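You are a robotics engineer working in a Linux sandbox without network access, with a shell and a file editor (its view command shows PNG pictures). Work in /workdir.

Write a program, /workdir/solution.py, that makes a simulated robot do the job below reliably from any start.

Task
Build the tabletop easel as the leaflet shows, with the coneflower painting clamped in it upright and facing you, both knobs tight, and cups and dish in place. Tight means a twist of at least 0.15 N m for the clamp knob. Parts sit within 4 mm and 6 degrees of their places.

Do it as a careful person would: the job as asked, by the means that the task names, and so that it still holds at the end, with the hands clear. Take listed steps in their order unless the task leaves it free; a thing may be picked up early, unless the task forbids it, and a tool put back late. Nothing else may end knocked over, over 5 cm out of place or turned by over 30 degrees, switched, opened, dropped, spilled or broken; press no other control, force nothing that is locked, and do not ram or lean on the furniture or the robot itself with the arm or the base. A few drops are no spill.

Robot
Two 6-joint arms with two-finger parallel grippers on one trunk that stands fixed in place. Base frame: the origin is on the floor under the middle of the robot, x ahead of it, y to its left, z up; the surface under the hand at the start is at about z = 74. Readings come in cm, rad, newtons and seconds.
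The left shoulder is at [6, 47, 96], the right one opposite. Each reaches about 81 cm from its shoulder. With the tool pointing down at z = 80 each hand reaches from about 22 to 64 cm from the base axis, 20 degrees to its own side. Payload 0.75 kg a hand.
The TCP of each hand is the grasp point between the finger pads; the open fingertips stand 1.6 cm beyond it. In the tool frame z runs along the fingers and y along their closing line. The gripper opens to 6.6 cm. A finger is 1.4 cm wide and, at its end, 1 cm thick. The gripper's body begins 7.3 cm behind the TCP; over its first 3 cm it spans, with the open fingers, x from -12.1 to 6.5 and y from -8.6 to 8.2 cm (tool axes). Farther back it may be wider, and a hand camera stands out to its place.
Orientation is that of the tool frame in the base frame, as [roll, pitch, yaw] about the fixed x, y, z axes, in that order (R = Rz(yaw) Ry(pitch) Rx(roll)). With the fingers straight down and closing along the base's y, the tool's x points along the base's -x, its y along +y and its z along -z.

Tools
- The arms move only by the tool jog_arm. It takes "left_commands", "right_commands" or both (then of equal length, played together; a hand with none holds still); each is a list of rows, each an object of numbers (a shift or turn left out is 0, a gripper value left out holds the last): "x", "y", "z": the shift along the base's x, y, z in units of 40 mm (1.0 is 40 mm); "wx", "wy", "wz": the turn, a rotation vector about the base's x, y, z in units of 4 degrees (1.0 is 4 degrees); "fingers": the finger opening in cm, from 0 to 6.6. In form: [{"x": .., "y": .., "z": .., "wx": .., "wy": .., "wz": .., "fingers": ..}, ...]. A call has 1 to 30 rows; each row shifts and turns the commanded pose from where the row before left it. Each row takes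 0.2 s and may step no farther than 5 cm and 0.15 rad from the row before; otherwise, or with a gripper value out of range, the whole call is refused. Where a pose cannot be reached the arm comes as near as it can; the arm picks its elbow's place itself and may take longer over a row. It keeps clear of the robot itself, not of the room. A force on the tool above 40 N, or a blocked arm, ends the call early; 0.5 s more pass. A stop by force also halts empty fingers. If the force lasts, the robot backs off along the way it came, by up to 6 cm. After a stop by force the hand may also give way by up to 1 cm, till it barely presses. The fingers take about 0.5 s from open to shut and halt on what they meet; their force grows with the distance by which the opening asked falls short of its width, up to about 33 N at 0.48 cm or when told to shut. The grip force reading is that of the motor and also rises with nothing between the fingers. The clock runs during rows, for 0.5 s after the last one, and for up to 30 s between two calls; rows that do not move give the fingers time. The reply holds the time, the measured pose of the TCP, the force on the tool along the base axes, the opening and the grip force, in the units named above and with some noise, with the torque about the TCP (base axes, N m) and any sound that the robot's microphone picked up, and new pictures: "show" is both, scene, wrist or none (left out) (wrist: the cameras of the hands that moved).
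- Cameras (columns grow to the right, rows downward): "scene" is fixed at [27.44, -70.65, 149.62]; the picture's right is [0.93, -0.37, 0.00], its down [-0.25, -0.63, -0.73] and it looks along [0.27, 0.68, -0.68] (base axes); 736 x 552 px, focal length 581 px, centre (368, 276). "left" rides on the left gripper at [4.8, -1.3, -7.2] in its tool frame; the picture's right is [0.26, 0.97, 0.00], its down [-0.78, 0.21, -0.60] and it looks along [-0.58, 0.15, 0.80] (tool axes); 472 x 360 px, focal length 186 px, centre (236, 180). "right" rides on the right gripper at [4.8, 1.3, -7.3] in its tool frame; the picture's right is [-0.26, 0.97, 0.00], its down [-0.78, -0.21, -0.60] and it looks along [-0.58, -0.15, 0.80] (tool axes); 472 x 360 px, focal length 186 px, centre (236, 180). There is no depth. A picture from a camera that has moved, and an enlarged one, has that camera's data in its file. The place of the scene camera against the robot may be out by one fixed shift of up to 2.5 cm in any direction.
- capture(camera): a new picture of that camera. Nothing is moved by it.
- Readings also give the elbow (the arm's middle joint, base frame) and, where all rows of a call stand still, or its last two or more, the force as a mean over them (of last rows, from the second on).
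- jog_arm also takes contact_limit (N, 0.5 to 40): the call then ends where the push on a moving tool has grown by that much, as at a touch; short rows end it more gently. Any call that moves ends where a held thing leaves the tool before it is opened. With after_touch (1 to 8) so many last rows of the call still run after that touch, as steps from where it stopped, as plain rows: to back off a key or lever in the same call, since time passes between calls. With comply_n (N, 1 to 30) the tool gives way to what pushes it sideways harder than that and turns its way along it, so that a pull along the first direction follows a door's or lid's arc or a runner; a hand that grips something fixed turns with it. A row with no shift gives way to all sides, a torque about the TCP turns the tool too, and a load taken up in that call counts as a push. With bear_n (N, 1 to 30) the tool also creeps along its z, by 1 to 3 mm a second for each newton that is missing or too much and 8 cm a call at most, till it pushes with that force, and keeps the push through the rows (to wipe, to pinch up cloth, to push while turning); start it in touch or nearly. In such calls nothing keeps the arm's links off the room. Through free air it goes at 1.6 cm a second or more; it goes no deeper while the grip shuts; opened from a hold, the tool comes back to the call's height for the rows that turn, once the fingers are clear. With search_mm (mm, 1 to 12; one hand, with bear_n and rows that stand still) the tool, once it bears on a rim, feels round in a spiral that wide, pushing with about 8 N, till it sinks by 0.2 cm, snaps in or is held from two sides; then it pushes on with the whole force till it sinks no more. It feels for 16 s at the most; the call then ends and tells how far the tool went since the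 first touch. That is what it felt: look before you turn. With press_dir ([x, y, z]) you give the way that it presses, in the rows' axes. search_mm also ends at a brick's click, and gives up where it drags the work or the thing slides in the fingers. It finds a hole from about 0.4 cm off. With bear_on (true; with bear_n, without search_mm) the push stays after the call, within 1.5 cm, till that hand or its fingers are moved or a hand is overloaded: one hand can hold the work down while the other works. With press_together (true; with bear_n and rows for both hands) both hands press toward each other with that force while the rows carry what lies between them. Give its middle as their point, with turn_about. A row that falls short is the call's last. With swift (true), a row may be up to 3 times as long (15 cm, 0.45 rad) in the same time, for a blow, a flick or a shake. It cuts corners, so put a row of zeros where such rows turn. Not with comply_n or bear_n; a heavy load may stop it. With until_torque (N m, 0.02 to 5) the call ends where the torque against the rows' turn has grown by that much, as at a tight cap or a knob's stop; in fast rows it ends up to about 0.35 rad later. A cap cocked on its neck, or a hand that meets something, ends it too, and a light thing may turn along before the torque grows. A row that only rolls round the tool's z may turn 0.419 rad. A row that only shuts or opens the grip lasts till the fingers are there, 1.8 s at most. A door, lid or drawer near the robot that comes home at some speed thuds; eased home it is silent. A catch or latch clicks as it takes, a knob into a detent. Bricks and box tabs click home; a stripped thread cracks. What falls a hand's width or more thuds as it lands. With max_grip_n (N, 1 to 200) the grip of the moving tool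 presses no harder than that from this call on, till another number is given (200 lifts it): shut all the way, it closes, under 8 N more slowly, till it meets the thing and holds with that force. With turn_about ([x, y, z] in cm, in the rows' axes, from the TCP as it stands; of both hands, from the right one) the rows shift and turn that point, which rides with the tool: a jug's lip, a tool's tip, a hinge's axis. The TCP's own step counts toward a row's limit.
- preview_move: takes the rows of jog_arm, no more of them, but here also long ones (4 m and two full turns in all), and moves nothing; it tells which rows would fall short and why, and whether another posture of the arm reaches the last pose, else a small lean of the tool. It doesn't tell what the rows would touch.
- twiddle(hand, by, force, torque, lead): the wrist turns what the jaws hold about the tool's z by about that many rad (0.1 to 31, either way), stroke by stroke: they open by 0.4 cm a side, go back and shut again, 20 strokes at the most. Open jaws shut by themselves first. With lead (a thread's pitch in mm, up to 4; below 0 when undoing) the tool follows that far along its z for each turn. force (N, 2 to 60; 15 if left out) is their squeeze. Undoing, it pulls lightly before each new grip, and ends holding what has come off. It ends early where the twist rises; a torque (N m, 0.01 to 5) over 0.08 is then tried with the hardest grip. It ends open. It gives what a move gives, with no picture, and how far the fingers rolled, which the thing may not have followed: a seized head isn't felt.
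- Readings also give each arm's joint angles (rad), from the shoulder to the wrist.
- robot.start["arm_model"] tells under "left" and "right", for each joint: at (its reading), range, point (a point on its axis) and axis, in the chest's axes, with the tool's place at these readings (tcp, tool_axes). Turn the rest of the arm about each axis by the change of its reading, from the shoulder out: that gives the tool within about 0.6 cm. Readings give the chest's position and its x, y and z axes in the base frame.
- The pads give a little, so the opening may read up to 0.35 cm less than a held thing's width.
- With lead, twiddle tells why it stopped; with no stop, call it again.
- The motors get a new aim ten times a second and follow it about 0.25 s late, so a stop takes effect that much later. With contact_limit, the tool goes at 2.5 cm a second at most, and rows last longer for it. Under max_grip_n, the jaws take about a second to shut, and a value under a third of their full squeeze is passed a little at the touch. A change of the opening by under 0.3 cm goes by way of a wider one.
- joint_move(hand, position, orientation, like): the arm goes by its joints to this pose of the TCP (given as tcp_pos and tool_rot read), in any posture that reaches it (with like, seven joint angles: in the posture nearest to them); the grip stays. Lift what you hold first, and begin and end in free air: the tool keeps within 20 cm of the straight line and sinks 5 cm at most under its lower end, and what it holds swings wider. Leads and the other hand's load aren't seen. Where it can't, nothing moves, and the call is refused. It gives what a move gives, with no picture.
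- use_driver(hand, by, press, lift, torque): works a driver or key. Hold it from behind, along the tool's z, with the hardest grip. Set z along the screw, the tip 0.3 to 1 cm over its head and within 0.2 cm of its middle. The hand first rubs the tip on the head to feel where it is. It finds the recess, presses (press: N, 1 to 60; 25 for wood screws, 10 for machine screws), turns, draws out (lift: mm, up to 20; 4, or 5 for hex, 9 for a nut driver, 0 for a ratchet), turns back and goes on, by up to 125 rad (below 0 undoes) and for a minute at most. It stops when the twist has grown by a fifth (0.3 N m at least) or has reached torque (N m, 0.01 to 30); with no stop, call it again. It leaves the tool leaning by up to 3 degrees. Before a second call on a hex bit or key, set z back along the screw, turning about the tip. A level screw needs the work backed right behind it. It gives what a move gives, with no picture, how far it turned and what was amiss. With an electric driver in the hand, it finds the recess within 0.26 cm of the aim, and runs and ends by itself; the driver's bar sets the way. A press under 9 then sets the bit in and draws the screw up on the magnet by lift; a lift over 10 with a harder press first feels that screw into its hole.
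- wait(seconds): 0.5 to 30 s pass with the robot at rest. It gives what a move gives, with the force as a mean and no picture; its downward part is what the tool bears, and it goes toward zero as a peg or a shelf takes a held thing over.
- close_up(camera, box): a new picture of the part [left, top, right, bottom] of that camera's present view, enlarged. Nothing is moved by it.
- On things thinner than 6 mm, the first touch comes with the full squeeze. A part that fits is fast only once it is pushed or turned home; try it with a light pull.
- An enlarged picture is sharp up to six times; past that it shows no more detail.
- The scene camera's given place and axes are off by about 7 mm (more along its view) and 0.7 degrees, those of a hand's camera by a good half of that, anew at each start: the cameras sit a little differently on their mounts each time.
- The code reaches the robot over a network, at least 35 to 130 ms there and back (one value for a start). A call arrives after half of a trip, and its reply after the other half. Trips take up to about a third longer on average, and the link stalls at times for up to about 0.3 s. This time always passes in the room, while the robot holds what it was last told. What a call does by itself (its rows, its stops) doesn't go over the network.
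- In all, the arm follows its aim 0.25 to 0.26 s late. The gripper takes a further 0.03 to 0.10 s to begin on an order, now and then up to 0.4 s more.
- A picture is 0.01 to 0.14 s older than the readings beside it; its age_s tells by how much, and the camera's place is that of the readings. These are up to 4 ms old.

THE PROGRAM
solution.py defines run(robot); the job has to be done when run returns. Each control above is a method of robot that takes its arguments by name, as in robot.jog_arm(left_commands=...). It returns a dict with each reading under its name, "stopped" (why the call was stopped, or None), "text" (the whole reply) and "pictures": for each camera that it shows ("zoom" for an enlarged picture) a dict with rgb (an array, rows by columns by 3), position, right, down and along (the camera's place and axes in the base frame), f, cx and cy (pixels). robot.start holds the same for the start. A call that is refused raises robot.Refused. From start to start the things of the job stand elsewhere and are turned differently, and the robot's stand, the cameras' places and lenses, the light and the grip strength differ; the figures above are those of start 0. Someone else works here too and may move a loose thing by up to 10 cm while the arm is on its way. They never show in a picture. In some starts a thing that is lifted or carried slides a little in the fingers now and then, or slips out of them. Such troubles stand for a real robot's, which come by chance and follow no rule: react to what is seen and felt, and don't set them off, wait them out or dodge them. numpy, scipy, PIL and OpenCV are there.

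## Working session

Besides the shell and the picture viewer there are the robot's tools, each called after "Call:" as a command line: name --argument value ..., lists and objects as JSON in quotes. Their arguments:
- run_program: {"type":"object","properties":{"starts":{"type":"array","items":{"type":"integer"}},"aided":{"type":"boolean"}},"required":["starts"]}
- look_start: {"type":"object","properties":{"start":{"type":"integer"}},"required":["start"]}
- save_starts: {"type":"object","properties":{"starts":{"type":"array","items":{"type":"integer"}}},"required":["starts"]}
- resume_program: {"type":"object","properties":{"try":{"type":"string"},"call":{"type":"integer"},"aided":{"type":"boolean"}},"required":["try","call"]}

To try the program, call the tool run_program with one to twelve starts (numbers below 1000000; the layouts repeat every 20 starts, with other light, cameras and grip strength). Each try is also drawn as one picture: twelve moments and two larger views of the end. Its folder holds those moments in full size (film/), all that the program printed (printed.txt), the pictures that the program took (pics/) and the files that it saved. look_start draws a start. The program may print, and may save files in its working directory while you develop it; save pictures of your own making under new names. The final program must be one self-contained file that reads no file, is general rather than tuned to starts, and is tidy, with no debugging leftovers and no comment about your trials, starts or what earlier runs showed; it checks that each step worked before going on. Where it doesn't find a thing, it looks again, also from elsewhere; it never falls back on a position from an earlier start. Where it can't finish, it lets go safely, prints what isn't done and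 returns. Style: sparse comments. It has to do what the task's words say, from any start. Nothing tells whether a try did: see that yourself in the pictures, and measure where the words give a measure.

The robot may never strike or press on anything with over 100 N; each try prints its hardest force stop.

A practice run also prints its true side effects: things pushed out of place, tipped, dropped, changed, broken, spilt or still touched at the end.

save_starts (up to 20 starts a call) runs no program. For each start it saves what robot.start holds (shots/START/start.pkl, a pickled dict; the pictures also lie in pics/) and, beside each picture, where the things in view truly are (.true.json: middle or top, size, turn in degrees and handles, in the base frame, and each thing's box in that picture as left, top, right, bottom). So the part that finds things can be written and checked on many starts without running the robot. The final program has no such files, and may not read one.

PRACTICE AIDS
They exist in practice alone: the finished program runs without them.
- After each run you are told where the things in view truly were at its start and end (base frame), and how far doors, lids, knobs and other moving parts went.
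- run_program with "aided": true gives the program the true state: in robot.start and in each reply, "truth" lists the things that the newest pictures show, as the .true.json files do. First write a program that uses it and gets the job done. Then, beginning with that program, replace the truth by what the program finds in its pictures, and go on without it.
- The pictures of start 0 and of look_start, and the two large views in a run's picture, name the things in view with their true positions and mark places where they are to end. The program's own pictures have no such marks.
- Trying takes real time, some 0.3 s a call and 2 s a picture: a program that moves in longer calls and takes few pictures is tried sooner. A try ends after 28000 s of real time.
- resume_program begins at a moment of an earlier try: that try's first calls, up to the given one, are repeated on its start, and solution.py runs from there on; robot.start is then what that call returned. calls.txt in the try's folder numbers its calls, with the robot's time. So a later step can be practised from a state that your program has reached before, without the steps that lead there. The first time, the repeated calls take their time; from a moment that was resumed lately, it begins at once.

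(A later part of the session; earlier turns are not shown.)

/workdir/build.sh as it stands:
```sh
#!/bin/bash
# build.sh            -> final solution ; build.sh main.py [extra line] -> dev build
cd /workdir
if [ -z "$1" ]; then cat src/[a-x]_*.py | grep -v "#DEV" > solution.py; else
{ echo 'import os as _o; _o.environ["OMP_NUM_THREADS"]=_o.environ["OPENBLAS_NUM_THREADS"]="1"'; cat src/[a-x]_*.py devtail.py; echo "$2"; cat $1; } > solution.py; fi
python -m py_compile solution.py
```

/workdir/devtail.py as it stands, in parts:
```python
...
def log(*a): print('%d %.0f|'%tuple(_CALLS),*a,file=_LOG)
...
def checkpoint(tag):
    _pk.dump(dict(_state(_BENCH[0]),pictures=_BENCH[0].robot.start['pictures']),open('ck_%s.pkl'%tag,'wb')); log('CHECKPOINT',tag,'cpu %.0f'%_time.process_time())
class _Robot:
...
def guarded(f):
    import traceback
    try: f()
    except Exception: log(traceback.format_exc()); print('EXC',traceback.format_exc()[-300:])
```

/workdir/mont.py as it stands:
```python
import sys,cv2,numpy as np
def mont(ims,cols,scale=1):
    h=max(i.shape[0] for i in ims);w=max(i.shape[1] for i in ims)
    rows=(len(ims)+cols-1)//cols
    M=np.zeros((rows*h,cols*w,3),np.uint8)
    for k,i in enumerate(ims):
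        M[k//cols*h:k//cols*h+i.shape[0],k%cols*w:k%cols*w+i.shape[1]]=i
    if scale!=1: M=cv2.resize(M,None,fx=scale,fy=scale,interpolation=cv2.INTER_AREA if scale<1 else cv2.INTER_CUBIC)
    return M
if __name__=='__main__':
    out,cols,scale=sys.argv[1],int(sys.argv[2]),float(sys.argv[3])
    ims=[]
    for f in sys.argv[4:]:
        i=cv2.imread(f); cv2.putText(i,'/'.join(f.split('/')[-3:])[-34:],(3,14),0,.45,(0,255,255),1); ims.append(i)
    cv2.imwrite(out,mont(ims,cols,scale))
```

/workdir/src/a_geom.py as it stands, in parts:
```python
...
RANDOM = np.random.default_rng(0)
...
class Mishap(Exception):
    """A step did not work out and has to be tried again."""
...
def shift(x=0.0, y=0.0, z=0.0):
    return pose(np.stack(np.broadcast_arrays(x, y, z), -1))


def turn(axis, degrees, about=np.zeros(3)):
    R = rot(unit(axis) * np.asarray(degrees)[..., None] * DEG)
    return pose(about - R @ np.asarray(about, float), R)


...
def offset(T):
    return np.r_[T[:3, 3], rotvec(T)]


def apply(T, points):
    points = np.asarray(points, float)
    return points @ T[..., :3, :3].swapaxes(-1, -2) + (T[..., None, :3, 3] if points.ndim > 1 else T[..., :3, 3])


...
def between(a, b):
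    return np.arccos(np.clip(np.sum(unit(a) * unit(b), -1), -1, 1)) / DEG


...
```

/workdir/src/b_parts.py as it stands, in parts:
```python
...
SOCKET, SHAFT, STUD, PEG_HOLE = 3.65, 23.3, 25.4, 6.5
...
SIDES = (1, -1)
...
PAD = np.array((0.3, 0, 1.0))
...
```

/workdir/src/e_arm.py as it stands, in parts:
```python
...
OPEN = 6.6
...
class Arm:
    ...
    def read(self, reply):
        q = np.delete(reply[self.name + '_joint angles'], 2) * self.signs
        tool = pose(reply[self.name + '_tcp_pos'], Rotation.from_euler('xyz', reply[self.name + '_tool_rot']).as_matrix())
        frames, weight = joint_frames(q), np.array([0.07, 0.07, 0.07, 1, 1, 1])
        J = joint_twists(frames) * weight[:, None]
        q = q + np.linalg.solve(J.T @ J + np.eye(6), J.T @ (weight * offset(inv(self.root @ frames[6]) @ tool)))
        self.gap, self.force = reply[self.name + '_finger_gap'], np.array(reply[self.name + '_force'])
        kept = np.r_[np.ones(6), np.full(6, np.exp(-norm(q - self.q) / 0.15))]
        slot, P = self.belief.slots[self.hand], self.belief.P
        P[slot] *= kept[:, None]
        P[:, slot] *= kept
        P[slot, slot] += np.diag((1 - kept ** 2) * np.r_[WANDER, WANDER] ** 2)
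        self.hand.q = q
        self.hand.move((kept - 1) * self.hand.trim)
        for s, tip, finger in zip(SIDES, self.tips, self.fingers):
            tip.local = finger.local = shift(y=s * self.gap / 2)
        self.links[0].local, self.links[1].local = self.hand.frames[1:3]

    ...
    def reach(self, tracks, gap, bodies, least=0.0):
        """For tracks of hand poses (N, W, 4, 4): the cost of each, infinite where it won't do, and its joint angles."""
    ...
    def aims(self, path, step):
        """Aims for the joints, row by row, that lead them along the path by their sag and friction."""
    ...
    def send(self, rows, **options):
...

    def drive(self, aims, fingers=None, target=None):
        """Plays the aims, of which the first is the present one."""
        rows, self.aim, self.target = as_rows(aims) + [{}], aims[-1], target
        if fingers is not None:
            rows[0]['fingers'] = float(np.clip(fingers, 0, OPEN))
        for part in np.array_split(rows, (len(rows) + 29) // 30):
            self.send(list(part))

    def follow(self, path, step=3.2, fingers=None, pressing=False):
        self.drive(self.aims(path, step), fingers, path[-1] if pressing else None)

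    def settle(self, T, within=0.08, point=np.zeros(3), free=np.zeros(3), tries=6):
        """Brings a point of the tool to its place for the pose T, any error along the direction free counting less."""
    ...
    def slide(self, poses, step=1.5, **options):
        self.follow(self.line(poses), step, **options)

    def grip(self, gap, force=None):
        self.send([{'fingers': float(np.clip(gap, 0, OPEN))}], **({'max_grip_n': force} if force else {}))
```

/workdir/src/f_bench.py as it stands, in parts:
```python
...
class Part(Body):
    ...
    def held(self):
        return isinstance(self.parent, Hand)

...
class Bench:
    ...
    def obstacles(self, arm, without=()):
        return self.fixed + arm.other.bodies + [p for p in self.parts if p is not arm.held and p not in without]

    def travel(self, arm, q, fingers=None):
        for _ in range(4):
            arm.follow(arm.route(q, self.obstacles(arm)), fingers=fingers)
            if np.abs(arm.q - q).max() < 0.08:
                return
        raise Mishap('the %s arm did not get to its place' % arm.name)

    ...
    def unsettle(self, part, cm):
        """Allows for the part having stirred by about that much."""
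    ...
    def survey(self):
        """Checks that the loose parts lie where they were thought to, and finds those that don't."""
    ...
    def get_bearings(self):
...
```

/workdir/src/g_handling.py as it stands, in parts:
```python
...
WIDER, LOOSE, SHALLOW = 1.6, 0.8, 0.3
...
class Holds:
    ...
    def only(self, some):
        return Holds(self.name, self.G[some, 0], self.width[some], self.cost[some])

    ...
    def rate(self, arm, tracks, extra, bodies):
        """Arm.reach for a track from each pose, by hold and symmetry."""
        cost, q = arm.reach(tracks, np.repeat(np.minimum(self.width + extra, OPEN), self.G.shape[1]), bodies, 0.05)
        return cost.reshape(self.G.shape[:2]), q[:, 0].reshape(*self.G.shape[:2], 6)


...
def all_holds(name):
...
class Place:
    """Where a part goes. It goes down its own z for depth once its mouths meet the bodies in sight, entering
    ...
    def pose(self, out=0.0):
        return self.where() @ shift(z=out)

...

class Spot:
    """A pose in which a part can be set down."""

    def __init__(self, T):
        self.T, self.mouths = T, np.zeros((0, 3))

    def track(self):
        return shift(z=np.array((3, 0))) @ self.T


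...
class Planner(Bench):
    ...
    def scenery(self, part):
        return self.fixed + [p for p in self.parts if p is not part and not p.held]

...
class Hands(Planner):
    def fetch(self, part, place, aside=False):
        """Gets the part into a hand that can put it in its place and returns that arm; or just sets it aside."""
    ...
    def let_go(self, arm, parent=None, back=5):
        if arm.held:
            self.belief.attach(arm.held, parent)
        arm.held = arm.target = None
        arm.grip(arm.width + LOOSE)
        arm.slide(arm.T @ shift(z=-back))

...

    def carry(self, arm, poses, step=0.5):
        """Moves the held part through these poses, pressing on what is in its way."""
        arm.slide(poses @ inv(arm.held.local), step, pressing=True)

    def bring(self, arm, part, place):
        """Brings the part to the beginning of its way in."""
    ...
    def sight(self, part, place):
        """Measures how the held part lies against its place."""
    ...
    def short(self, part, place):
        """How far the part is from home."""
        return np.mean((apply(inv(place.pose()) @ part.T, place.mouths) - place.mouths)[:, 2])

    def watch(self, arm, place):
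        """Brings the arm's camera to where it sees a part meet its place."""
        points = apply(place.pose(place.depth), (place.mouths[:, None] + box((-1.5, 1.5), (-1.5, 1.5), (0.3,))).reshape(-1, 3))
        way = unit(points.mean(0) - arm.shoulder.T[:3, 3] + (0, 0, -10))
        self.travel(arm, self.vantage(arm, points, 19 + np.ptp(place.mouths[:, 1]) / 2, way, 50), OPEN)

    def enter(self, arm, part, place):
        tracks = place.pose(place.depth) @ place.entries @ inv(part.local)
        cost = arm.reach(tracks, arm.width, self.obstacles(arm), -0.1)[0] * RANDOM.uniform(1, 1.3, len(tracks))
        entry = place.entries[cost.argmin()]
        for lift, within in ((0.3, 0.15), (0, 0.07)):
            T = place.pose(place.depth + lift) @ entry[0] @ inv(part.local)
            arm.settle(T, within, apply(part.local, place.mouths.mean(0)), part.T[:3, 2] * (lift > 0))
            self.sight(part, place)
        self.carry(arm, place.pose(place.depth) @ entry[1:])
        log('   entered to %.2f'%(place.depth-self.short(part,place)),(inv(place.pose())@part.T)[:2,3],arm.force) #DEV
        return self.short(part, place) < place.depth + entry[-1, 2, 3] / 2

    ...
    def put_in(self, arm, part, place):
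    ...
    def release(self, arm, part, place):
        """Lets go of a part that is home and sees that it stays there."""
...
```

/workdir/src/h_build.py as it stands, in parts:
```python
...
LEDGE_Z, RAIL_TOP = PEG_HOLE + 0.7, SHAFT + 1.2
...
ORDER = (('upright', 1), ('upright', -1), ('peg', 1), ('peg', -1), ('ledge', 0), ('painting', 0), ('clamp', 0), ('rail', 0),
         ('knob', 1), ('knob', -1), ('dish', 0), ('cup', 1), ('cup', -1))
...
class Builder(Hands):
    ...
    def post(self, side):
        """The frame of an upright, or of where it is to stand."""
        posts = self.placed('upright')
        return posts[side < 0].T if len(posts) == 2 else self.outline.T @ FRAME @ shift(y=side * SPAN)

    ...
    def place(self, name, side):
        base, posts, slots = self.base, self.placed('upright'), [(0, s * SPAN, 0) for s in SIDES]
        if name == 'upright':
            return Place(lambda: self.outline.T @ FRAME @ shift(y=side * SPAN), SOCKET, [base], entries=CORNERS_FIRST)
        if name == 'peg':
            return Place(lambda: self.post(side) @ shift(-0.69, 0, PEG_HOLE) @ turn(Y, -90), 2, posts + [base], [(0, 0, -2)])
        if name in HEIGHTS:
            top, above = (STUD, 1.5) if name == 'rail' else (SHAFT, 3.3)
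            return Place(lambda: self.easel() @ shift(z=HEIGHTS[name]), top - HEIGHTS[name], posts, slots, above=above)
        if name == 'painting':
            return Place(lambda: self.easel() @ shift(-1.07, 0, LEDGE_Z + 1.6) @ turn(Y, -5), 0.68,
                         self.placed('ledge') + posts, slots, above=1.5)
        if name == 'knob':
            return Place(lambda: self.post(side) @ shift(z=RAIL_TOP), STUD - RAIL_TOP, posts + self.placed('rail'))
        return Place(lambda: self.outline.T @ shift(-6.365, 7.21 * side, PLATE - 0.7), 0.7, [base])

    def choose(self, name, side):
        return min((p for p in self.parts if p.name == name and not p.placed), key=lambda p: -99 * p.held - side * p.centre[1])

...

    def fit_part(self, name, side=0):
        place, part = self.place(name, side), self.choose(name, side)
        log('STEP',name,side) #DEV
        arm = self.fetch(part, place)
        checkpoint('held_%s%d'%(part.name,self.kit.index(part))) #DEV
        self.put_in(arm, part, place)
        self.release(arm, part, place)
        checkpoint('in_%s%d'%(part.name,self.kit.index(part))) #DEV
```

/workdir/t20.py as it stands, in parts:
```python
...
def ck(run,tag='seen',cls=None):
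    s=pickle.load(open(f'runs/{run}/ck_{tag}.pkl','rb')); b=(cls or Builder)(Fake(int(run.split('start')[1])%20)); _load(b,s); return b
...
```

```bash
cd /workdir && cat src/c_vision.py src/d_find.py off.py fake.py dev.py
```

```text
# ---------------------------------------------------------------- fitting shapes to pictures

SLACK = spread(0.015, 0.1)


def stated_pose(picture):
    u, _, vt = np.linalg.svd(np.array([picture['right'], picture['down'], picture['along']], float).T)
    return pose(picture['position'], u @ vt)


class View:
    """A picture, the body that its camera rides on and the bodies of the robot that may be in the way."""

    def __init__(self, picture, camera, screens=()):
        self.camera, self.source, self.screens, self.f = camera, camera, list(screens), picture['f']
        self.c = np.array([picture['cx'], picture['cy']]) - 0.5
        self.rgb = np.asarray(picture['rgb'], np.float32)
        self.size = np.array(self.rgb.shape[1::-1])
        self.tone = cv2.GaussianBlur(16 * np.sqrt(self.rgb + 4), (0, 0), 0.6)
        self.maps = {}

    def freeze(self):
        """Keeps the picture usable after the arms have moved."""
        self.camera = Body('camera', local=self.camera.T)
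        self.screens = [Body(b.name, b.shape, b.T) for b in self.screens]
        return self

    def pixels(self, local):
        return self.f * local[..., :2] / np.maximum(local[..., 2:], 0.1) + self.c

    def project(self, points):
        return self.pixels(apply(inv(self.camera.T), points))

    def within(self, uv, margin=2):
        return np.all((uv > margin) & (uv < self.size - 1 - margin), -1)

    def rays(self, uv):
        flat = (np.asarray(uv, float) - self.c) / self.f
        return np.concatenate([flat, np.ones_like(flat[..., :1])], -1) @ self.camera.T[:3, :3].T

    def on_level(self, uv, z):
        eye, rays = self.camera.T[:3, 3], self.rays(uv)
        return eye + rays * (z - eye[2]) / np.minimum(rays[..., 2:], -1e-3)

    def sample(self, image, uv):
        flat = np.asarray(uv, np.float32).reshape(-1, 2)
        padded = np.vstack([flat, np.zeros((1024 - len(flat) % 1024, 2), np.float32)]).reshape(-1, 1024, 2)
        values = cv2.remap(image, padded, None, cv2.INTER_LINEAR, borderMode=cv2.BORDER_REPLICATE)
        return values.reshape(-1, *image.shape[2:])[:len(flat)].reshape(*uv.shape[:-1], *image.shape[2:])

    def crossings(self, uv, normal, reach):
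        """Offsets and strengths of the picture's edges along each normal."""
        steps = np.arange(-reach - 2, reach + 3)
        lines = uv[:, None] + steps[:, None] * normal[:, None]
        side = (normal[:, ::-1] * (1, -1))[:, None]
        strips = self.sample(self.tone, np.array([lines + k * side for k in (-2, -1, 0, 1, 2)]))
        mean = strips.mean(0)
        slope = norm(mean[:, 2:] - mean[:, :-2], axis=-1) / 2
        askew = norm(strips[3, :, 1:-1] - strips[1, :, 1:-1], axis=-1) / 2
        a, b, c = slope[:, :-2], slope[:, 1:-1], slope[:, 2:]
        peak = (b > a) & (b >= c) & (askew[:, 1:-1] < 0.5 * b + 1.5) & self.within(lines[:, 2:-2], 1)
        strength = np.where(peak, b ** 2 / (b ** 2 + 5.0 ** 2) * (1 + 0.1 * np.log1p(b)) / 1.4, 0)
        where = steps[2:-2] + 0.5 * (a - c) / np.minimum(a - 2 * b + c, -1e-6) * peak
        best = np.argsort(-strength, axis=1)[:, :3 + reach // 3]
        return np.take_along_axis(where, best, 1), np.take_along_axis(strength, best, 1)

    def edge_maps(self, level):
        """For each of eight directions, the edges with that normal, in a picture shrunk 2 ** level times."""
        if level not in self.maps:
            if level:
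                layers = [cv2.resize(m, None, fx=0.5, fy=0.5, interpolation=cv2.INTER_AREA) for m in self.edge_maps(level - 1)[0]]
            else:
                dx, dy = (cv2.Sobel(self.tone, -1, *d) / 8 for d in ((1, 0), (0, 1)))
                xx, xy, yy = (cv2.GaussianBlur(cv2.transform(a * b, np.ones((1, 3))), (0, 0), 0.8)
                              for a, b in ((dx, dx), (dx, dy), (dy, dy)))
                power = np.hypot(xx - yy, 2 * xy) + np.float32(1e-6)
                cos, sin, strength = (xx - yy) / power, 2 * xy / power, power / (power + 16)
                layers = [0.5 + float(np.cos(a) / 2) * cos + float(np.sin(a) / 2) * sin for a in np.arange(8) * np.pi / 4]
                layers = [(255 * strength * (m * m * m) ** 2).astype(np.uint8) for m in layers]
            cross = cv2.getStructuringElement(cv2.MORPH_CROSS, (3, 3))
            layers = np.array([cv2.dilate(m, cross) for m in layers])
            soft = np.array([cv2.GaussianBlur(m, (0, 0), 0.8) for m in layers], np.int16)
            self.maps[level] = layers, soft - (soft.sum(0) // 13).astype(np.int16)
        return self.maps[level]

    def edge_score(self, uv, normal, level):
        maps = self.edge_maps(level)[1]
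        bins = np.rint(np.arctan2(normal[..., 1], normal[..., 0]) * 8 / np.pi).astype(int) % 8
        at = ((uv + 0.5) / 2 ** level).astype(int)
        u, v = np.clip(at[..., 0], 0, maps.shape[2] - 1), np.clip(at[..., 1], 0, maps.shape[1] - 1)
        return maps[bins, v, u] * ((u == at[..., 0]) & (v == at[..., 1])) / 255


class Outline:
    """The edge points of a body that a view shows."""

    def __init__(self, view, body, blockers, gap=5, most=260):
        self.view, self.body = view, body
        shape, T = body.shape, inv(view.camera.T) @ body.T
        sight = shape.P - inv(T)[:3, 3]
        local = apply(T, shape.P)
        rim = np.sum(sight * shape.n1, 1) * np.sum(sight * shape.n2, 1) < 0
        self.index = np.flatnonzero((local[:, 2] > 1) & view.within(view.pixels(local)) & (rim | ~shape.soft))
        if len(self.index):
            self.update()
            gap = max(gap, 0.012 * view.f * shape.radius / np.median(self.depth))
            cells = np.c_[self.uv // gap, np.arctan2(*self.normal.T) % np.pi // 0.8, self.depth // 1.5].astype(int)
            index = self.index[np.unique(cells @ (1, 1000, 10 ** 6, 10 ** 7), return_index=True)[1]]
            others = [b for b in blockers if b is not body]
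            index = index[~hidden(view.camera.T[:3, 3], apply(body.T, shape.P[index]), view.screens + [body] + others)]
            self.index = RANDOM.permutation(index)[:most]
        self.update()

    def update(self):
        """Pixels, normals, and how the pixels move with a twist about the body's centre."""
        shape, view = self.body.shape, self.view
        T, P = inv(view.camera.T) @ self.body.T, shape.P[self.index]
        local = apply(T, P)
        self.uv, self.depth = view.pixels(local), local[:, 2]
        by_point = (T[:2, :3] - (local[:, :2] / local[:, 2:])[:, :, None] * T[2, :3]) * (view.f / self.depth)[:, None, None]
        self.normal = unit(np.einsum('nij,nj->ni', by_point, shape.along[self.index])[:, ::-1] * (1, -1))
        self.rates = np.concatenate([by_point, np.cross((P - shape.centre)[:, None], by_point)], 2)

    def links(self, belief):
        return belief.rates(self.body, self.view.camera, self.body.T @ pose(self.body.shape.centre))


def fit(belief, views, bodies, blockers, least=0.45):
    """Moves all that is uncertain until the bodies' edges lie on those in the pictures, or else leaves it be.
    Returns the share of edge points that match, and their number."""
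    def outlines():
        found = [Outline(v, b, blockers) for v in views for b in bodies]
        return [o for o in found if len(o.index) > 3]

    saved, sets, results = belief.save(), outlines(), []
    if not sets:
        return 0.0, 0
    leap, leaps, wander = coarse_step(belief, sets)
    for drift in (leap, 0 * leap) if leaps > 1.5 else (leap,):
        belief.move(drift)
        fitted = sets
        for reach in (7, 4, 2) if wander > 1.5 else (4, 2):
            fitted = (outlines() or fitted) if wander > 4 and reach != 4 and drift.any() else fitted
            step, share, P = fine_step(belief, fitted, drift, reach)
            belief.move(step)
            drift = drift + step
        belief.P = (P + P.T) / 2
        odds = drift @ np.linalg.solve(saved[0] + 1e-10 * np.eye(len(P)), drift)
        results.append((share - 0.003 * odds, share, sum(len(o.index) for o in fitted), belief.save()))
        belief.restore(saved)
    _, share, count, best = max(results, key=first)
    if share >= least:
        belief.restore(best)
    return share, count


def fine_step(belief, sets, drift, reach):
    """The step that best lays the edge points on the edges within reach pixels; the share that match; the covariance."""
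    for o in sets:
        o.update()
    P, B = belief.P, np.array([o.links(belief) for o in sets])
    owner = np.concatenate([np.full(len(o.index), k) for k, o in enumerate(sets)])
    starts = np.flatnonzero(np.diff(owner, prepend=-1))
    J = np.vstack([np.einsum('ni,nij->nj', o.normal, o.rates) for o in sets])
    where, strength = map(np.vstack, zip(*(o.view.crossings(o.uv, o.normal, reach) for o in sets)))
    noise = np.concatenate([1 + (o.body.shape.blur * o.view.f / o.depth) ** 2 for o in sets])
    used = np.flatnonzero(np.abs(B).max((0, 1)) > 0)
    B, twist = B[:, :, used], np.zeros((len(sets), 6))
    for width in np.geomspace(reach / 2, max(reach / 4, 0.6), 6):
        error = where - np.sum(J * twist[owner], 1, keepdims=True)
        pull = strength * np.exp(-0.5 * (error / width) ** 2)
        aim = (pull * where).sum(1) / (pull.sum(1) + 1e-9)
        weighted = J * (pull.sum(1) / (pull.sum(1) + 0.15) / (noise + width ** 2) / 2)[:, None]
        own = np.add.reduceat(weighted[:, :, None] * J[:, None], starts)
        ease = inv(np.eye(6) + own @ SLACK)
        own, pulls = ease @ own, ease @ np.add.reduceat(weighted * aim[:, None], starts)[..., None]
        info = (B.swapaxes(1, 2) @ own @ B).sum(0)
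        gain = P[:, used] @ inv(np.eye(len(used)) + info @ P[np.ix_(used, used)])
        step = gain @ ((B.swapaxes(1, 2) @ pulls).sum(0)[:, 0] + info @ drift[used]) - drift
        twist = B @ step[used]
        twist = twist + (pulls - own @ twist[..., None])[..., 0] @ SLACK
    share = np.mean((np.minimum(strength * 2, 1) * np.exp(-0.5 * error ** 2 / noise[:, None])).max(1))
    return step, share, P - gain @ info @ P[used]


def matches(views, body, blockers):
    """For each edge point of the body that the views show, how well the picture bears it out."""
    found = [np.zeros(0)]
    for o in (Outline(view, body, blockers, 2.5, 900) for view in views):
        if len(o.index):
            where, strength = o.view.crossings(o.uv, o.normal, 2)
            noise = 0.6 + (body.shape.blur * o.view.f / o.depth[:, None]) ** 2
            found.append((np.minimum(strength * 1.6, 1) * np.exp(-0.5 * where ** 2 / noise)).max(1))
    return np.concatenate(found)


def coarse_step(belief, sets):
    """A random search for the likely step that best lays the edges on the pictures' own.
    Also returns by how many pixels it moves them, and by how many they might have been off."""
    root = np.linalg.cholesky(belief.P + 1e-10 * np.eye(len(belief.P)))
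    thin = max(sum(len(o.index) for o in sets) // 300, 1)
    rates = [o.rates[::thin] @ (o.links(belief) @ root) for o in sets]
    flat = np.concatenate(rates).reshape(-1, len(root))
    _, spans, ways = np.linalg.svd(flat.T @ flat / len(flat), hermitian=True)
    wander, ways = np.sqrt(spans.sum()), ways[spans > 0.4]
    rates, best = [(r @ ways.T).astype(np.float32) for r in rates], np.zeros((1, len(ways)))
    for scale in (1.3, 0.8, 0.45, 0.25, 0.12, 0.06):
        if wander * scale < 2 or not len(ways):
            break
        level = int(np.clip(np.log2(wander * scale / 3), 0, 3))
        tries = np.vstack([best, best[RANDOM.integers(len(best), size=500)] + scale * RANDOM.normal(size=(500, len(ways)))])
        score = sum(o.view.edge_score(o.uv[::thin] + np.tensordot(tries, r, (1, 2)), o.normal[::thin], level).sum(1)
                    for o, r in zip(sets, rates)) * 2 / len(flat)
        best = tries[np.argsort(0.002 * np.sum(tries ** 2, 1) - score)[:10]]
    return root @ ways.T @ best[0], np.sqrt(2 * np.mean((flat @ ways.T @ best[0]) ** 2)), wander


# ---------------------------------------------------------------- finding the parts

# Logarithms of red to green, blue to green and brightness against the board's, then their spreads.
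OAK = (0.13, -0.16, -0.1), (0.05, 0.08, 0.4)
WHITE = (-0.06, 0.15, 0.15), (0.05, 0.07, 0.3)
TINTS = {'base': OAK, 'ledge': OAK, 'rail': OAK, 'dish': WHITE, 'painting': WHITE,
         'upright': ((0.21, -0.06, -0.7), (0.08, 0.1, 0.35)), 'clamp': ((0.62, 0.09, -0.35), (0.2, 0.15, 0.5)),
         'peg': ((0.17, -0.85, -0.3), (0.14, 0.35, 0.6)), 'cup': ((-0.06, 0.13, -0.55), (0.05, 0.1, 0.5)),
         'knob': ((-0.09, 0.18, -1.25), (0.08, 0.12, 0.4)), 'petal': ((0.06, -2.4, 0.1), (0.12, 1.0, 0.5)),
         'leaf': ((-0.7, -0.75, -0.65), (0.35, 0.5, 0.5))}
PICTURE = {'petal': box((-0.2,), (-1, 0.5, 2, 3.5), (5.5, 6.5)), 'leaf': box((-0.2,), (-3.4, -4.6), (2.9,)),
           'painting': box((-0.2,), (-7, -4, 3, 7), (0.7,))}
UPS = {'base': [Z], 'upright': [-X, -X, Y], 'painting': [-X], 'ledge': [Z, Z, Z, -Z, X, -X],
       'clamp': [Z, Z, Z, -Z, X, -X], 'rail': [Z, Z, X], 'dish': [Z, Z, Z, -Z], 'cup': [Z, Z, Z, X, -Z],
       'knob': [Z, -Z, X], 'peg': [Z, Z, -Z, X, X]}
FLIPS = {name: [turn(axis, 180, SHAPES[name].centre) for axis in axes]
         for name, axes in (('clamp', (X, Y, Z)), ('ledge', (Z,)), ('knob', (X,)), ('cup', (X,)), ('dish', (X,)))}
FLIPS['upright'] = [turn(Y, 180, Z * SHAFT / 2) @ turn(Z, 180), turn(Z, 90)]
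KIT = ['base', 'upright', 'upright', 'painting', 'clamp', 'ledge', 'rail', 'dish', 'cup', 'cup', 'knob', 'knob', 'peg', 'peg']
ROUND = ('cup', 'knob', 'peg')
AROUND = np.float32(turn(Z, np.arange(0, 360, 60))[:, :3, 0])
SIGHTS = unit(RANDOM.normal(size=(150, 3)))


def tints(view):
    r, g, b = np.log(cv2.GaussianBlur(view.rgb, (0, 0), 0.7) + 6).transpose(2, 0, 1)
    return np.dstack([r - g, b - g, (r + g) / 2])


def silhouette(view, bodies):
    mask = np.zeros(view.size[::-1], np.uint8)
    for body in bodies:
        for solid in body.shape.solids:
            local = apply(inv(view.camera.T) @ body.T, solid.corners)
            if local[:, 2].max() > 1:
                uv = view.pixels(np.maximum(local, (-np.inf, -np.inf, 1))).round().astype(np.int32)
                cv2.fillConvexPoly(mask, cv2.convexHull(uv), 1)
    return mask


class Pattern:
    """A few of a shape's edge points with the directions from which each shows, and points of known colour."""

    def __init__(self, name):
        self.name, self.shape = name, SHAPES[name]
        shape = self.shape
        index = np.r_[RANDOM.permutation(np.flatnonzero(~shape.soft))[:110], RANDOM.permutation(np.flatnonzero(shape.soft))[:90]]
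        self.P, self.along, self.n1, self.n2, self.soft = (a[index] for a in (shape.P, shape.along, shape.n1, shape.n2, shape.soft))
        self.shows = np.array([~shape.hides(shape.centre + 90 * way, self.P) for way in SIGHTS])
        inner = RANDOM.uniform(shape.corners.min(0), shape.corners.max(0), (900, 3))
        inner = inner[shape.inside(inner)]
        self.patches = PICTURE if name == 'painting' else {name: inner[:50]}
        self.weight = inner.mean(0) - shape.centre if name == 'peg' else np.zeros(3)
        feet = shape.P[~shape.soft]
        feet = feet[np.unique(feet // min(0.6, shape.radius / 4), axis=0, return_index=True)[1]]
        extra = {'base': feet[:0], 'painting': box((-0.2, 0.2), np.arange(-8, 8, 0.9), np.arange(0, 11, 0.9))}.get(name, feet)
        self.feet = np.vstack([shape.corners, extra]).astype(np.float32)

    def visible(self, eyes):
        a, b = (np.sum(self.P * n, 1) - eyes @ n.T for n in (self.n1, self.n2))
        return np.where(self.soft, a * b < 0, self.shows[np.argmax((eyes - self.shape.centre) @ SIGHTS.T, 1)])


PATTERNS = {name: Pattern(name) for name in UPS}


class Ground:
    """The heights of what a part may lie on."""

    def __init__(self, bodies):
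        self.middle, self.heights = bodies[0].T[:2, 3], np.full((600, 400), TABLE_Z, np.float32)
        tops = [apply(body.T, solid.corners) for body in bodies for solid in body.shape.solids]
        for top in sorted(tops, key=lambda corners: corners[:, 2].max()):
            cv2.fillConvexPoly(self.heights, cv2.convexHull(self.cells(top).astype(np.int32)), float(top[:, 2].max()))

    def cells(self, points):
        return np.clip((points[..., :2] - self.middle) * 4 + (200.5, 300.5), 0, (399, 599)).astype(int)

    def height(self, points):
        cells = self.cells(points)
        return self.heights[cells[..., 1], cells[..., 0]]

    def rest(self, pattern, places, R):
        """Poses with these turns and their centres over these places, lowered till they touch; and how far from
        lying steady each is."""
        arms = (pattern.feet - np.float32(pattern.shape.centre)) @ np.float32(R).swapaxes(1, 2)
        gaps = arms[..., 2] - self.height(arms + np.float32(places[:, None]))
        lowest = gaps.min(1)
        arms -= np.float32(R @ pattern.weight)[:, None]
        wobble = np.max([(gaps + 9 * (arms @ way < -0.1)).min(1) for way in AROUND], 0) - lowest
        return pose(np.c_[places[:, :2], -lowest] - R @ pattern.shape.centre, R), wobble

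    def level(self, name, T):
        """The pose near T in which a part would lie level and steady, if there is one."""
        ups, centre = np.array(UPS[name]), apply(T, SHAPES[name].centre)
        up = T[:3, :3] @ ups[np.argmax(ups @ T[2, :3])]
        (level,), (wobble,) = self.rest(PATTERNS[name], centre[None], (swing(up, Z) @ T[:3, :3])[None])
        if wobble < 0.12 and up[2] > 0.85 and abs(apply(level, SHAPES[name].centre)[2] - centre[2]) < 0.7:
            return level


class Search:
    """Looks for parts that lie on the table or the board, in views whose cameras have been placed."""

    def __init__(self, views, board, leaflet, ground, known):
        self.views, self.board, self.leaflet, self.ground, self.known = views, board.T, leaflet.T, ground, list(known)
        self.clear = [1 - cv2.dilate(silhouette(v, v.screens), np.ones((9, 9))) for v in views]
        self.tints = [tints(v) for v in views]
        wood = [t[silhouette(v, [board]) * clear > silhouette(v, known)] for v, t, clear in zip(views, self.tints, self.clear)]
        for view, tint in zip(views, self.tints):
            same = np.vstack([w[::7] for v, w in zip(views, wood) if v.source == view.source])
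            tint -= np.median(same, 0) if len(same) > 50 else (0.08, -0.2, 5.2)

    def score(self, pattern, T, likeness, blur):
        edges, colour, centres = np.zeros((2, len(T), 4)), np.zeros((2, len(T))), apply(T, pattern.shape.centre)
        for k, view in enumerate(self.views):
            scale = view.f / np.median(norm(centres - view.camera.T[:3, 3], axis=1))
            some = np.flatnonzero(view.within(view.project(centres), -0.5 * scale * pattern.shape.radius))
            if len(some):
                local = inv(view.camera.T) @ T[some]
                owner, point = np.nonzero(pattern.visible(inv(local)[:, :3, 3]))
                uv, ahead = (view.pixels(apply(local, P)[owner, point]) for P in (pattern.P, pattern.P + 0.2 * pattern.along))
                seen = view.sample(self.clear[k], uv) * view.within(uv)
                normal = (ahead - uv)[:, ::-1] * (1, -1)
                match = view.edge_score(uv, normal, int(np.clip(np.log2(blur * scale / 1.5), 0, 3)))
                group = 4 * owner + np.rint(np.arctan2(*normal.T) * 4 / np.pi).astype(int) % 4
                edges[:, some] += [np.bincount(group, w, 4 * len(some)).reshape(-1, 4) for w in (match * seen, seen)]
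                for tint, points in pattern.patches.items():
                    uv = view.pixels(apply(local, points))
                    seen = view.sample(self.clear[k], uv) * view.within(uv)
                    colour[:, some] += (view.sample(likeness[tint][k], uv) * seen).mean(1), seen.mean(1)
        weight = edges[1] ** 0.3
        outline = np.sum(weight * np.sqrt(np.maximum(edges[0], 0) / (edges[1] + 2)), 1) / (weight.sum(1) + 0.3)
        return outline ** 2 * colour[0] / (colour[1] + 0.2)

    def candidates(self, name, near=None, radius=0.0):
        """The likeliest poses of a part, with their scores."""
        pattern, shape = PATTERNS[name], SHAPES[name]
        taken = [cv2.dilate(silhouette(v, self.known), np.ones((3, 3))) for v in self.views]
        likeness = {key: [np.exp(-0.25 * cv2.transform(np.square((t - np.float32(TINTS[key][0])) / np.float32(TINTS[key][1])),
                                                       np.ones((1, 3)))) * (1 - mask) for t, mask in zip(self.tints, taken)]
                    for key in pattern.patches}
        grid = apply(self.board, box(np.arange(-21, 30, 0.4), np.arange(-60, 62, 0.4), (0,)))
        grid = grid[(np.abs(apply(inv(self.leaflet), grid)[:, 1]) > 20) | (apply(inv(self.leaflet), grid)[:, 0] < 0)]
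        grid = grid if near is None else grid[norm((grid - near)[:, :2], axis=1) < radius]
        grid[:, 2] = self.ground.height(grid) + abs(shape.centre - shape.corners.min(0)) @ np.abs(UPS[name][0])
        weight = np.full(len(grid), 1e-9)
        for view, like, clear in zip(self.views, next(iter(likeness.values())), self.clear):
            uv = view.project(grid)
            busy = cv2.blur(view.edge_maps(2)[0].max(0), (5, 5)) / np.float32(255)
            weight = np.maximum(weight, view.sample(like * clear, uv) ** 2 * view.sample(busy, uv / 4) ** 2 * view.within(uv))
        count = 5000 if near is None else 2000
        places = grid[RANDOM.choice(len(grid), count, p=weight / weight.sum())]
        ups = np.array(UPS[name])[RANDOM.integers(len(UPS[name]), size=count)]
        yaws = RANDOM.uniform(-180, 180, count)
        tilts = RANDOM.normal(size=(count, 3)) * (1, 1, 0) * RANDOM.choice((0, 0.9 * (name != 'base')), (count, 1)) / max(shape.radius, 2.5)
        R = rot(tilts) @ turn(Z, yaws)[:, :3, :3] @ swing(ups, Z)
        ups, fan = np.array(UPS[name]), np.arange(800) % 40
        for blur in np.geomspace(shape.radius / 4, 0.06, 7 + int(shape.radius / 4)):
            T, wobble = self.ground.rest(pattern, places, R)
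            usual = np.max(T[:, 2, :3] @ ups.T * (1 - 0.03 * np.arange(len(ups))), 1)
            scores = self.score(pattern, T, likeness, blur) * usual * (usual > 0.7) / (1 + (wobble / (0.25 + blur)) ** 2)
            best = distinct(name, T, scores, 20)
            parents = np.repeat(T[best], 40, 0)
            R, kicks = parents[:, :3, :3], RANDOM.normal(size=(800, 6)) * (fan[:, None] > 1) * 0.8 * blur
            level = swing(apply(pose(R=R), ups[np.argmax(R[:, 2] @ ups.T, 1)][:, None])[:, 0], Z) @ R
            kicks[:, 3:5] *= (name != 'base') * RANDOM.choice((0, 1, 2.5), (800, 1)) * (fan[:, None] % 3 != 1)
            R = rot(kicks[:, 3:] / shape.radius) @ np.where(fan[:, None, None] % 3 == 1, level, R)
            places = apply(parents, shape.centre) + kicks[:, :3]
        return T[best[:4]], scores[best[:4]]


def distinct(name, T, scores, most):
    """The best scoring poses that are not like a better one."""
    centres, left, best = apply(T, SHAPES[name].centre), scores.copy(), []
    for _ in range(most):
        best.append(np.argmax(left))
        angle = between(T[:, :3, 2], T[best[-1], :3, 2]) if name in ROUND else apart(T, T[best[-1]])[1]
        left[(angle < 25) & (norm(centres - centres[best[-1]], axis=1) < 0.8 + 0.2 * SHAPES[name].radius)] = -1
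    return best
exec(open("dev.py").read()); exec(open("fake.py").read().split("\n",1)[1])
OFFLINE=True
exec(open('/workdir/devtail.py').read())
def loadview(run,n,b=None,after=True):
    d=pickle.load(open(f'{run}/d/{n}.pkl','rb'))
    if b is None: b=Bench(Fake(int(run.split('start')[-1])%20))
    st=d['state']
    if after and os.path.exists(f'{run}/d/{n}.after'):
        a=pickle.load(open(f'{run}/d/{n}.after','rb'))
        a['P']=st['P']; st=a
    _load(b,st)
    p=dict(d['meta'],rgb=cv2.imread(f'{run}/d/{n}.png')[...,::-1].copy())
    arm={'left':b.arms[0],'right':b.arms[1]}.get(d['cam'])
    v=View(p,arm.camera if arm else b.camera,arm.fingers+arm.other.bodies if arm else b.arms[0].bodies+b.arms[1].bodies+[b.trunk])
    v.cam=d['cam']; v.truth=d['truth']
    return b,v
def calls(run): return sorted(int(f.split('/')[-1][:-4]) for f in glob.glob(run+'/d/*.pkl'))
TN={'easel base':'base','easel upright':'upright','easel ledge':'ledge','stop peg':'peg','water cup':'cup','coneflower painting':'painting','top clamp':'clamp','head rail':'rail','porcelain dish':'dish','clamp knob':'knob','tabletop easel leaflet':'leaflet'}
from dev import *
class Fake:
    def __init__(s,n): s.start=pickle.load(open(f'/workdir/shots/{n}/start.pkl','rb'))
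import os
os.environ["OMP_NUM_THREADS"]=os.environ["OPENBLAS_NUM_THREADS"]="1"
import pickle,json,sys,os,glob,time
for f in sorted(glob.glob('/workdir/src/[a-x]_*.py')): exec(compile(open(f).read(),f,'exec'))
from mont import mont
np.set_printoptions(precision=3,suppress=True,linewidth=160)
def draw(view,bodies,blockers=(),scale=1,gap=3):
    im=cv2.resize(np.ascontiguousarray(view.rgb[...,::-1]).astype(np.uint8),None,fx=scale,fy=scale,interpolation=cv2.INTER_CUBIC)
    for k,b in enumerate(bodies):
        uv=Outline(view,b,blockers,gap,2000).uv
        col=[(0,255,0),(255,255,0),(255,0,255),(255,0,0),(0,255,255)][k%5]
        for p in (uv+.5)*scale-.5: im[int(round(p[1])),int(round(p[0]))]=col; im[min(int(round(p[1]))+1,im.shape[0]-1),int(round(p[0]))]=col
    return im
```

View /workdir/start0/pics/000_scene.png

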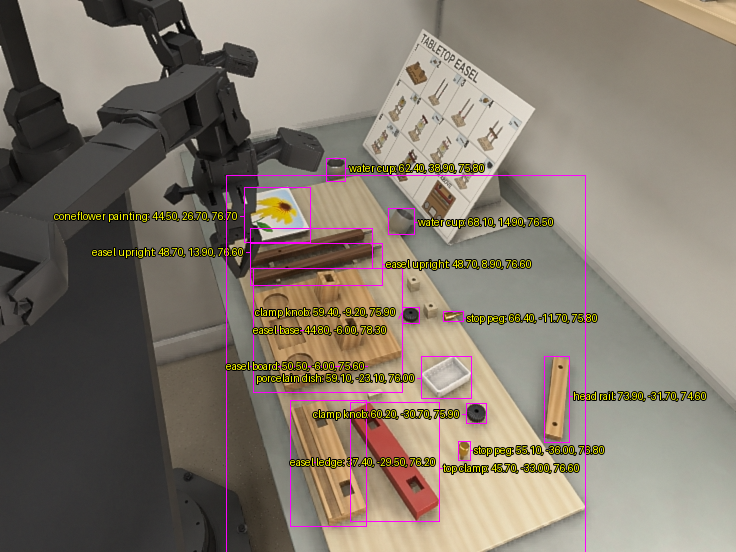

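```bash
cd /workdir && cat > t23.py <<'EOF'
exec(open("t20.py").read().split("if __name__")[0])
for run in ('012_start0','012_start3','012_start2','012_start16','012_start13'):
    b=ck(run); b.base.local=b.board.T@shift(-5.65,0,.1)
    for name,side in ORDER[:8]:
        p=b.choose(name,side); p.local=b.place(name,side).pose(); p.placed=True
    h=all_holds('knob'); h=h.only((h.width>2)&(h.cost<0.5)); k=b.choose('knob',1); print(run,b.base.T[:2,3],len(h.G))
    for side in SIDES:
        pl=b.place('knob',side)
        for arm in b.arms:
            out=[]
            for deg in (180,150,120,90,60):
                T=pl.pose(0.3)@turn(Z,np.linspace(0,-deg,2+deg//20))@h.G.reshape(-1,1,4,4)
                tr=np.concatenate([T[:,:1]@shift(z=-4),T],1)
                c,q=h.rate(arm,tr,WIDER,b.scenery(k)); i=np.unravel_index(c.argmin(),c.shape)
                out.append('%d:%.1f/t%.0f'%(deg,c.min(),between(h.G[i][:3,2],-Z)) if c.min()<99 else '-')
            print('  ',side,arm.name[0],*out)
EOF
python t23.py
```

```text
012_start0 [45.55 -6.  ] 48
   1 l - - - 90:1.8/t105 60:1.3/t60
   1 r - - - - 60:1.4/t60
   -1 l - - - - -
   -1 r - - 120:1.8/t60 90:1.3/t45 60:1.1/t45
012_start3 [37.85 -0.4 ] 48
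   1 l - - 120:1.8/t60 90:1.3/t45 60:1.0/t45
   1 r - - - - 60:1.4/t60
   -1 l - - - - 60:1.7/t60
   -1 r - - 120:1.8/t60 90:1.2/t45 60:1.1/t45
012_start2 [44.15 -7.4 ] 48
   1 l - - - 90:1.8/t105 60:1.3/t60
   1 r - - - - 60:1.4/t60
   -1 l - - - - -
   -1 r - - 120:1.8/t60 90:1.3/t45 60:1.1/t45
012_start16 [37.15 -3.9 ] 48
   1 l - - 120:1.9/t60 90:1.3/t45 60:1.0/t45
   1 r - - - - 60:1.3/t45
   -1 l - - - - 60:2.1/t60
   -1 r - - 120:1.3/t45 90:1.2/t30 60:1.0/t30
012_start13 [46.25 -4.6 ] 48
   1 l - - - 90:1.9/t105 60:1.3/t60
   1 r - - - - 60:1.4/t60
   -1 l - - - - -
   -1 r - - 120:1.8/t60 90:1.3/t45 60:1.0/t45
```

```bash
cd /workdir && python - <<'EOF'
import re
def sub(f,a,b,n=1):
    s=open(f).read(); assert s.count(a)>=1,(f,a); open(f,'w').write(s.replace(a,b) if n==0 else s.replace(a,b,n))
E='src/e_arm.py'
sub(E,"def drive(self, aims, fingers=None, target=None):","def drive(self, aims, fingers=None, target=None, **limits):")
sub(E,"self.send(list(part))","self.send(list(part), **limits)")
sub(E,"""def follow(self, path, step=3.2, fingers=None, pressing=False):
        self.drive(self.aims(path, step), fingers, path[-1] if pressing else None)""","""def follow(self, path, step=3.2, fingers=None, pressing=False, **limits):
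        self.drive(self.aims(path, step), fingers, path[-1] if pressing else None, **limits)""")
sub(E,"        kept = np.r_[np.ones(6)","        self.torque = np.array(reply.get(self.name + '_wrist_torque',(0,0,0))) #DEV\n        kept = np.r_[np.ones(6)")
G='src/g_handling.py'
sub(G,"""def carry(self, arm, poses, step=0.5):""","""def carry(self, arm, poses, step=0.5, **limits):""")
sub(G,"arm.slide(poses @ inv(arm.held.local), step, pressing=True)","arm.slide(poses @ inv(arm.held.local), step, pressing=True, **limits)")
sub(G,"""class Spot:""",'''class Thread(Place):
    """A place that a part is screwed down into."""

    def track(self):
        return self.pose(self.depth + np.array((self.above, 0, 0, 0))) @ turn(Z, np.array((0, 0, -30, -60)))


class Spot:''')
sub(G,"""    def enter(self, arm, part, place):
        tracks = place.pose(place.depth) @ place.entries @ inv(part.local)
        cost = arm.reach(tracks, arm.width, self.obstacles(arm), -0.1)[0] * RANDOM.uniform(1, 1.3, len(tracks))
        entry = place.entries[cost.argmin()]
        for lift, within in ((0.3, 0.15), (0, 0.07)):
            T = place.pose(place.depth + lift) @ entry[0] @ inv(part.local)
            arm.settle(T, within, apply(part.local, place.mouths.mean(0)), part.T[:3, 2] * (lift > 0))
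            self.sight(part, place)
""","""    def line_up(self, arm, part, place, start):
        for lift, within in ((0.3, 0.15), (0, 0.07)):
            T = place.pose(place.depth + lift) @ start @ inv(part.local)
            arm.settle(T, within, apply(part.local, place.mouths.mean(0)), part.T[:3, 2] * (lift > 0))
            self.sight(part, place)

    def enter(self, arm, part, place):
        tracks = place.pose(place.depth) @ place.entries @ inv(part.local)
        cost = arm.reach(tracks, arm.width, self.obstacles(arm), -0.1)[0] * RANDOM.uniform(1, 1.3, len(tracks))
        entry = place.entries[cost.argmin()]
        self.line_up(arm, part, place, entry[0])
""")
H='src/h_build.py'
sub(H,"return Place(lambda: self.post(side) @ shift(z=RAIL_TOP), STUD","return Thread(lambda: self.post(side) @ shift(z=RAIL_TOP), STUD")
s=open(H).read()
s=s[:s.index("    def fit_part(")]+'''    def strokes(self, knob, place):
        """The arm, hold, joint angles and angle with which a knob on its stud is best turned."""
        holds, options = all_holds('knob'), []
        holds = holds.only((holds.width > 2) & (holds.cost < 0.5))
        for arm, degrees in itertools.product(self.arms, (120, 90, 60, 40)):
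            T = place.pose(0.3) @ turn(Z, np.linspace(0, -degrees, 2 + degrees // 20)) @ holds.G.reshape(-1, 1, 4, 4)
            tracks = np.concatenate([T[:, :1] @ shift(z=-5), T, T[:, -1:] @ shift(z=-5)], 1)
            cost, q = holds.rate(arm, tracks, WIDER, self.scenery(knob))
            cost += np.abs(holds.G[..., 2, 2] + 0.8) * 3
            k = np.unravel_index(cost.argmin(), cost.shape)
            options.append((cost[k] + 200 / degrees, arm, holds.G[k], q[k], degrees))
        cost, *best = min(options, key=first)
        if cost == np.inf:
            raise Mishap('the knob is out of reach')
        return best

    def screw_on(self, arm, knob, place):
        self.bring(arm, knob, place)
        self.watch(arm.other, place)
        self.sight(knob, place)
        self.line_up(arm, knob, place, shift(z=0.25))
        self.carry(arm, place.pose(place.depth - 0.5))
        log('   on stud',offset(inv(place.pose())@knob.T),arm.force) #DEV
        self.sight(knob, place)
        self.carry(arm, place.pose(place.depth - 0.5) @ turn(Z, np.arange(-10, -61, -10)), 1.5)
        log('   turned',offset(inv(place.pose())@knob.T),arm.force) #DEV
        self.sight(knob, place)
        self.let_go(arm, self.base)
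        checkpoint('on_knob%d'%self.kit.index(knob)) #DEV

    def tighten(self, knob, place):
        arm, G, q, degrees = self.strokes(knob, place)
        log('   strokes',arm.name,degrees,G[:3,2]) #DEV
        self.travel(arm, q, 2.68 + WIDER)
        self.watch(arm.other, place)
        for _ in range(16):
            self.unsettle(knob, 0.1)
            self.sight(knob, place)
            out = self.short(knob, place)
            T = place.pose(out) @ turn(Z, np.linspace(0, -degrees, 13)) @ G
            arm.slide(T[0])
            arm.settle(T[0], 0.13, PAD, tries=3)
            arm.grip(0)
            try:
                arm.slide(pose(-0.1 * knob.T[:3, 2]) @ T[1:], 2.5, pressing=True, until_torque=0.25)
            except Mishap as e:
                pass
            log('   STROKE from %.2f'%out,offset(inv(T[-1])@arm.T),arm.force,arm.torque,'gap %.2f'%arm.gap) #DEV
            arm.target = None
            arm.grip(2.68 + WIDER)
            arm.slide(T[::-1] @ shift(z=-1), 3)
        arm.slide(arm.T @ shift(z=-5))
        knob.placed = True

    def fit_part(self, name, side=0):
        place, part = self.place(name, side), self.choose(name, side)
        log('STEP',name,side) #DEV
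        arm = self.fetch(part, place)
        if name == 'knob':
            self.screw_on(arm, part, place)
            self.tighten(part, place)
        else:
            self.put_in(arm, part, place)
            self.release(arm, part, place)
        checkpoint('in_%s%d'%(part.name,self.kit.index(part))) #DEV

    def recover(self):
        """Finds out how things stand after a mishap."""
        for arm in self.arms:
            arm.target = None
            if arm.held:
                arm.grip(0)
                if arm.gap < 0.6 * (arm.width - 0.1) - 0.05:
                    arm.held.found, arm.held.parent, arm.held = False, None, None
            if not arm.held:
                arm.grip(min(arm.gap + 1, OPEN))
        self.survey()

    def persist(self, step, *args, tries=4):
        for left in range(tries)[::-1]:
            try:
                return step(*args)
            except (Mishap, self.robot.Refused) as trouble:
                log('MISHAP',str(trouble)[:200]) #DEV
                if not left:
                    raise
                self.recover()
'''
open(H,'w').write(s)
EOF
cat > exp4.py <<'EOF'
def job(b):
    b.get_bearings(); checkpoint('seen'); b.base.placed=True
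    n=int(_os.getcwd().split('start')[-1])
    for a in STEPS_.get(n,ORDER): b.persist(b.fit_part,*a,tries=2)
def run(robot):
    robot=_Robot(robot); b=Builder(robot); guarded(lambda:job(b))
EOF
./build.sh exp4.py "STEPS_={3:ORDER[:2]+ORDER[7:10],16:ORDER[10:]+ORDER[:2]+ORDER[7:10]}"; python mont.py v/a.png 4 0.5 shots/{2,4,5,6,7,9,12,15}/pics/000_scene.png
```

```text
(no output)
```

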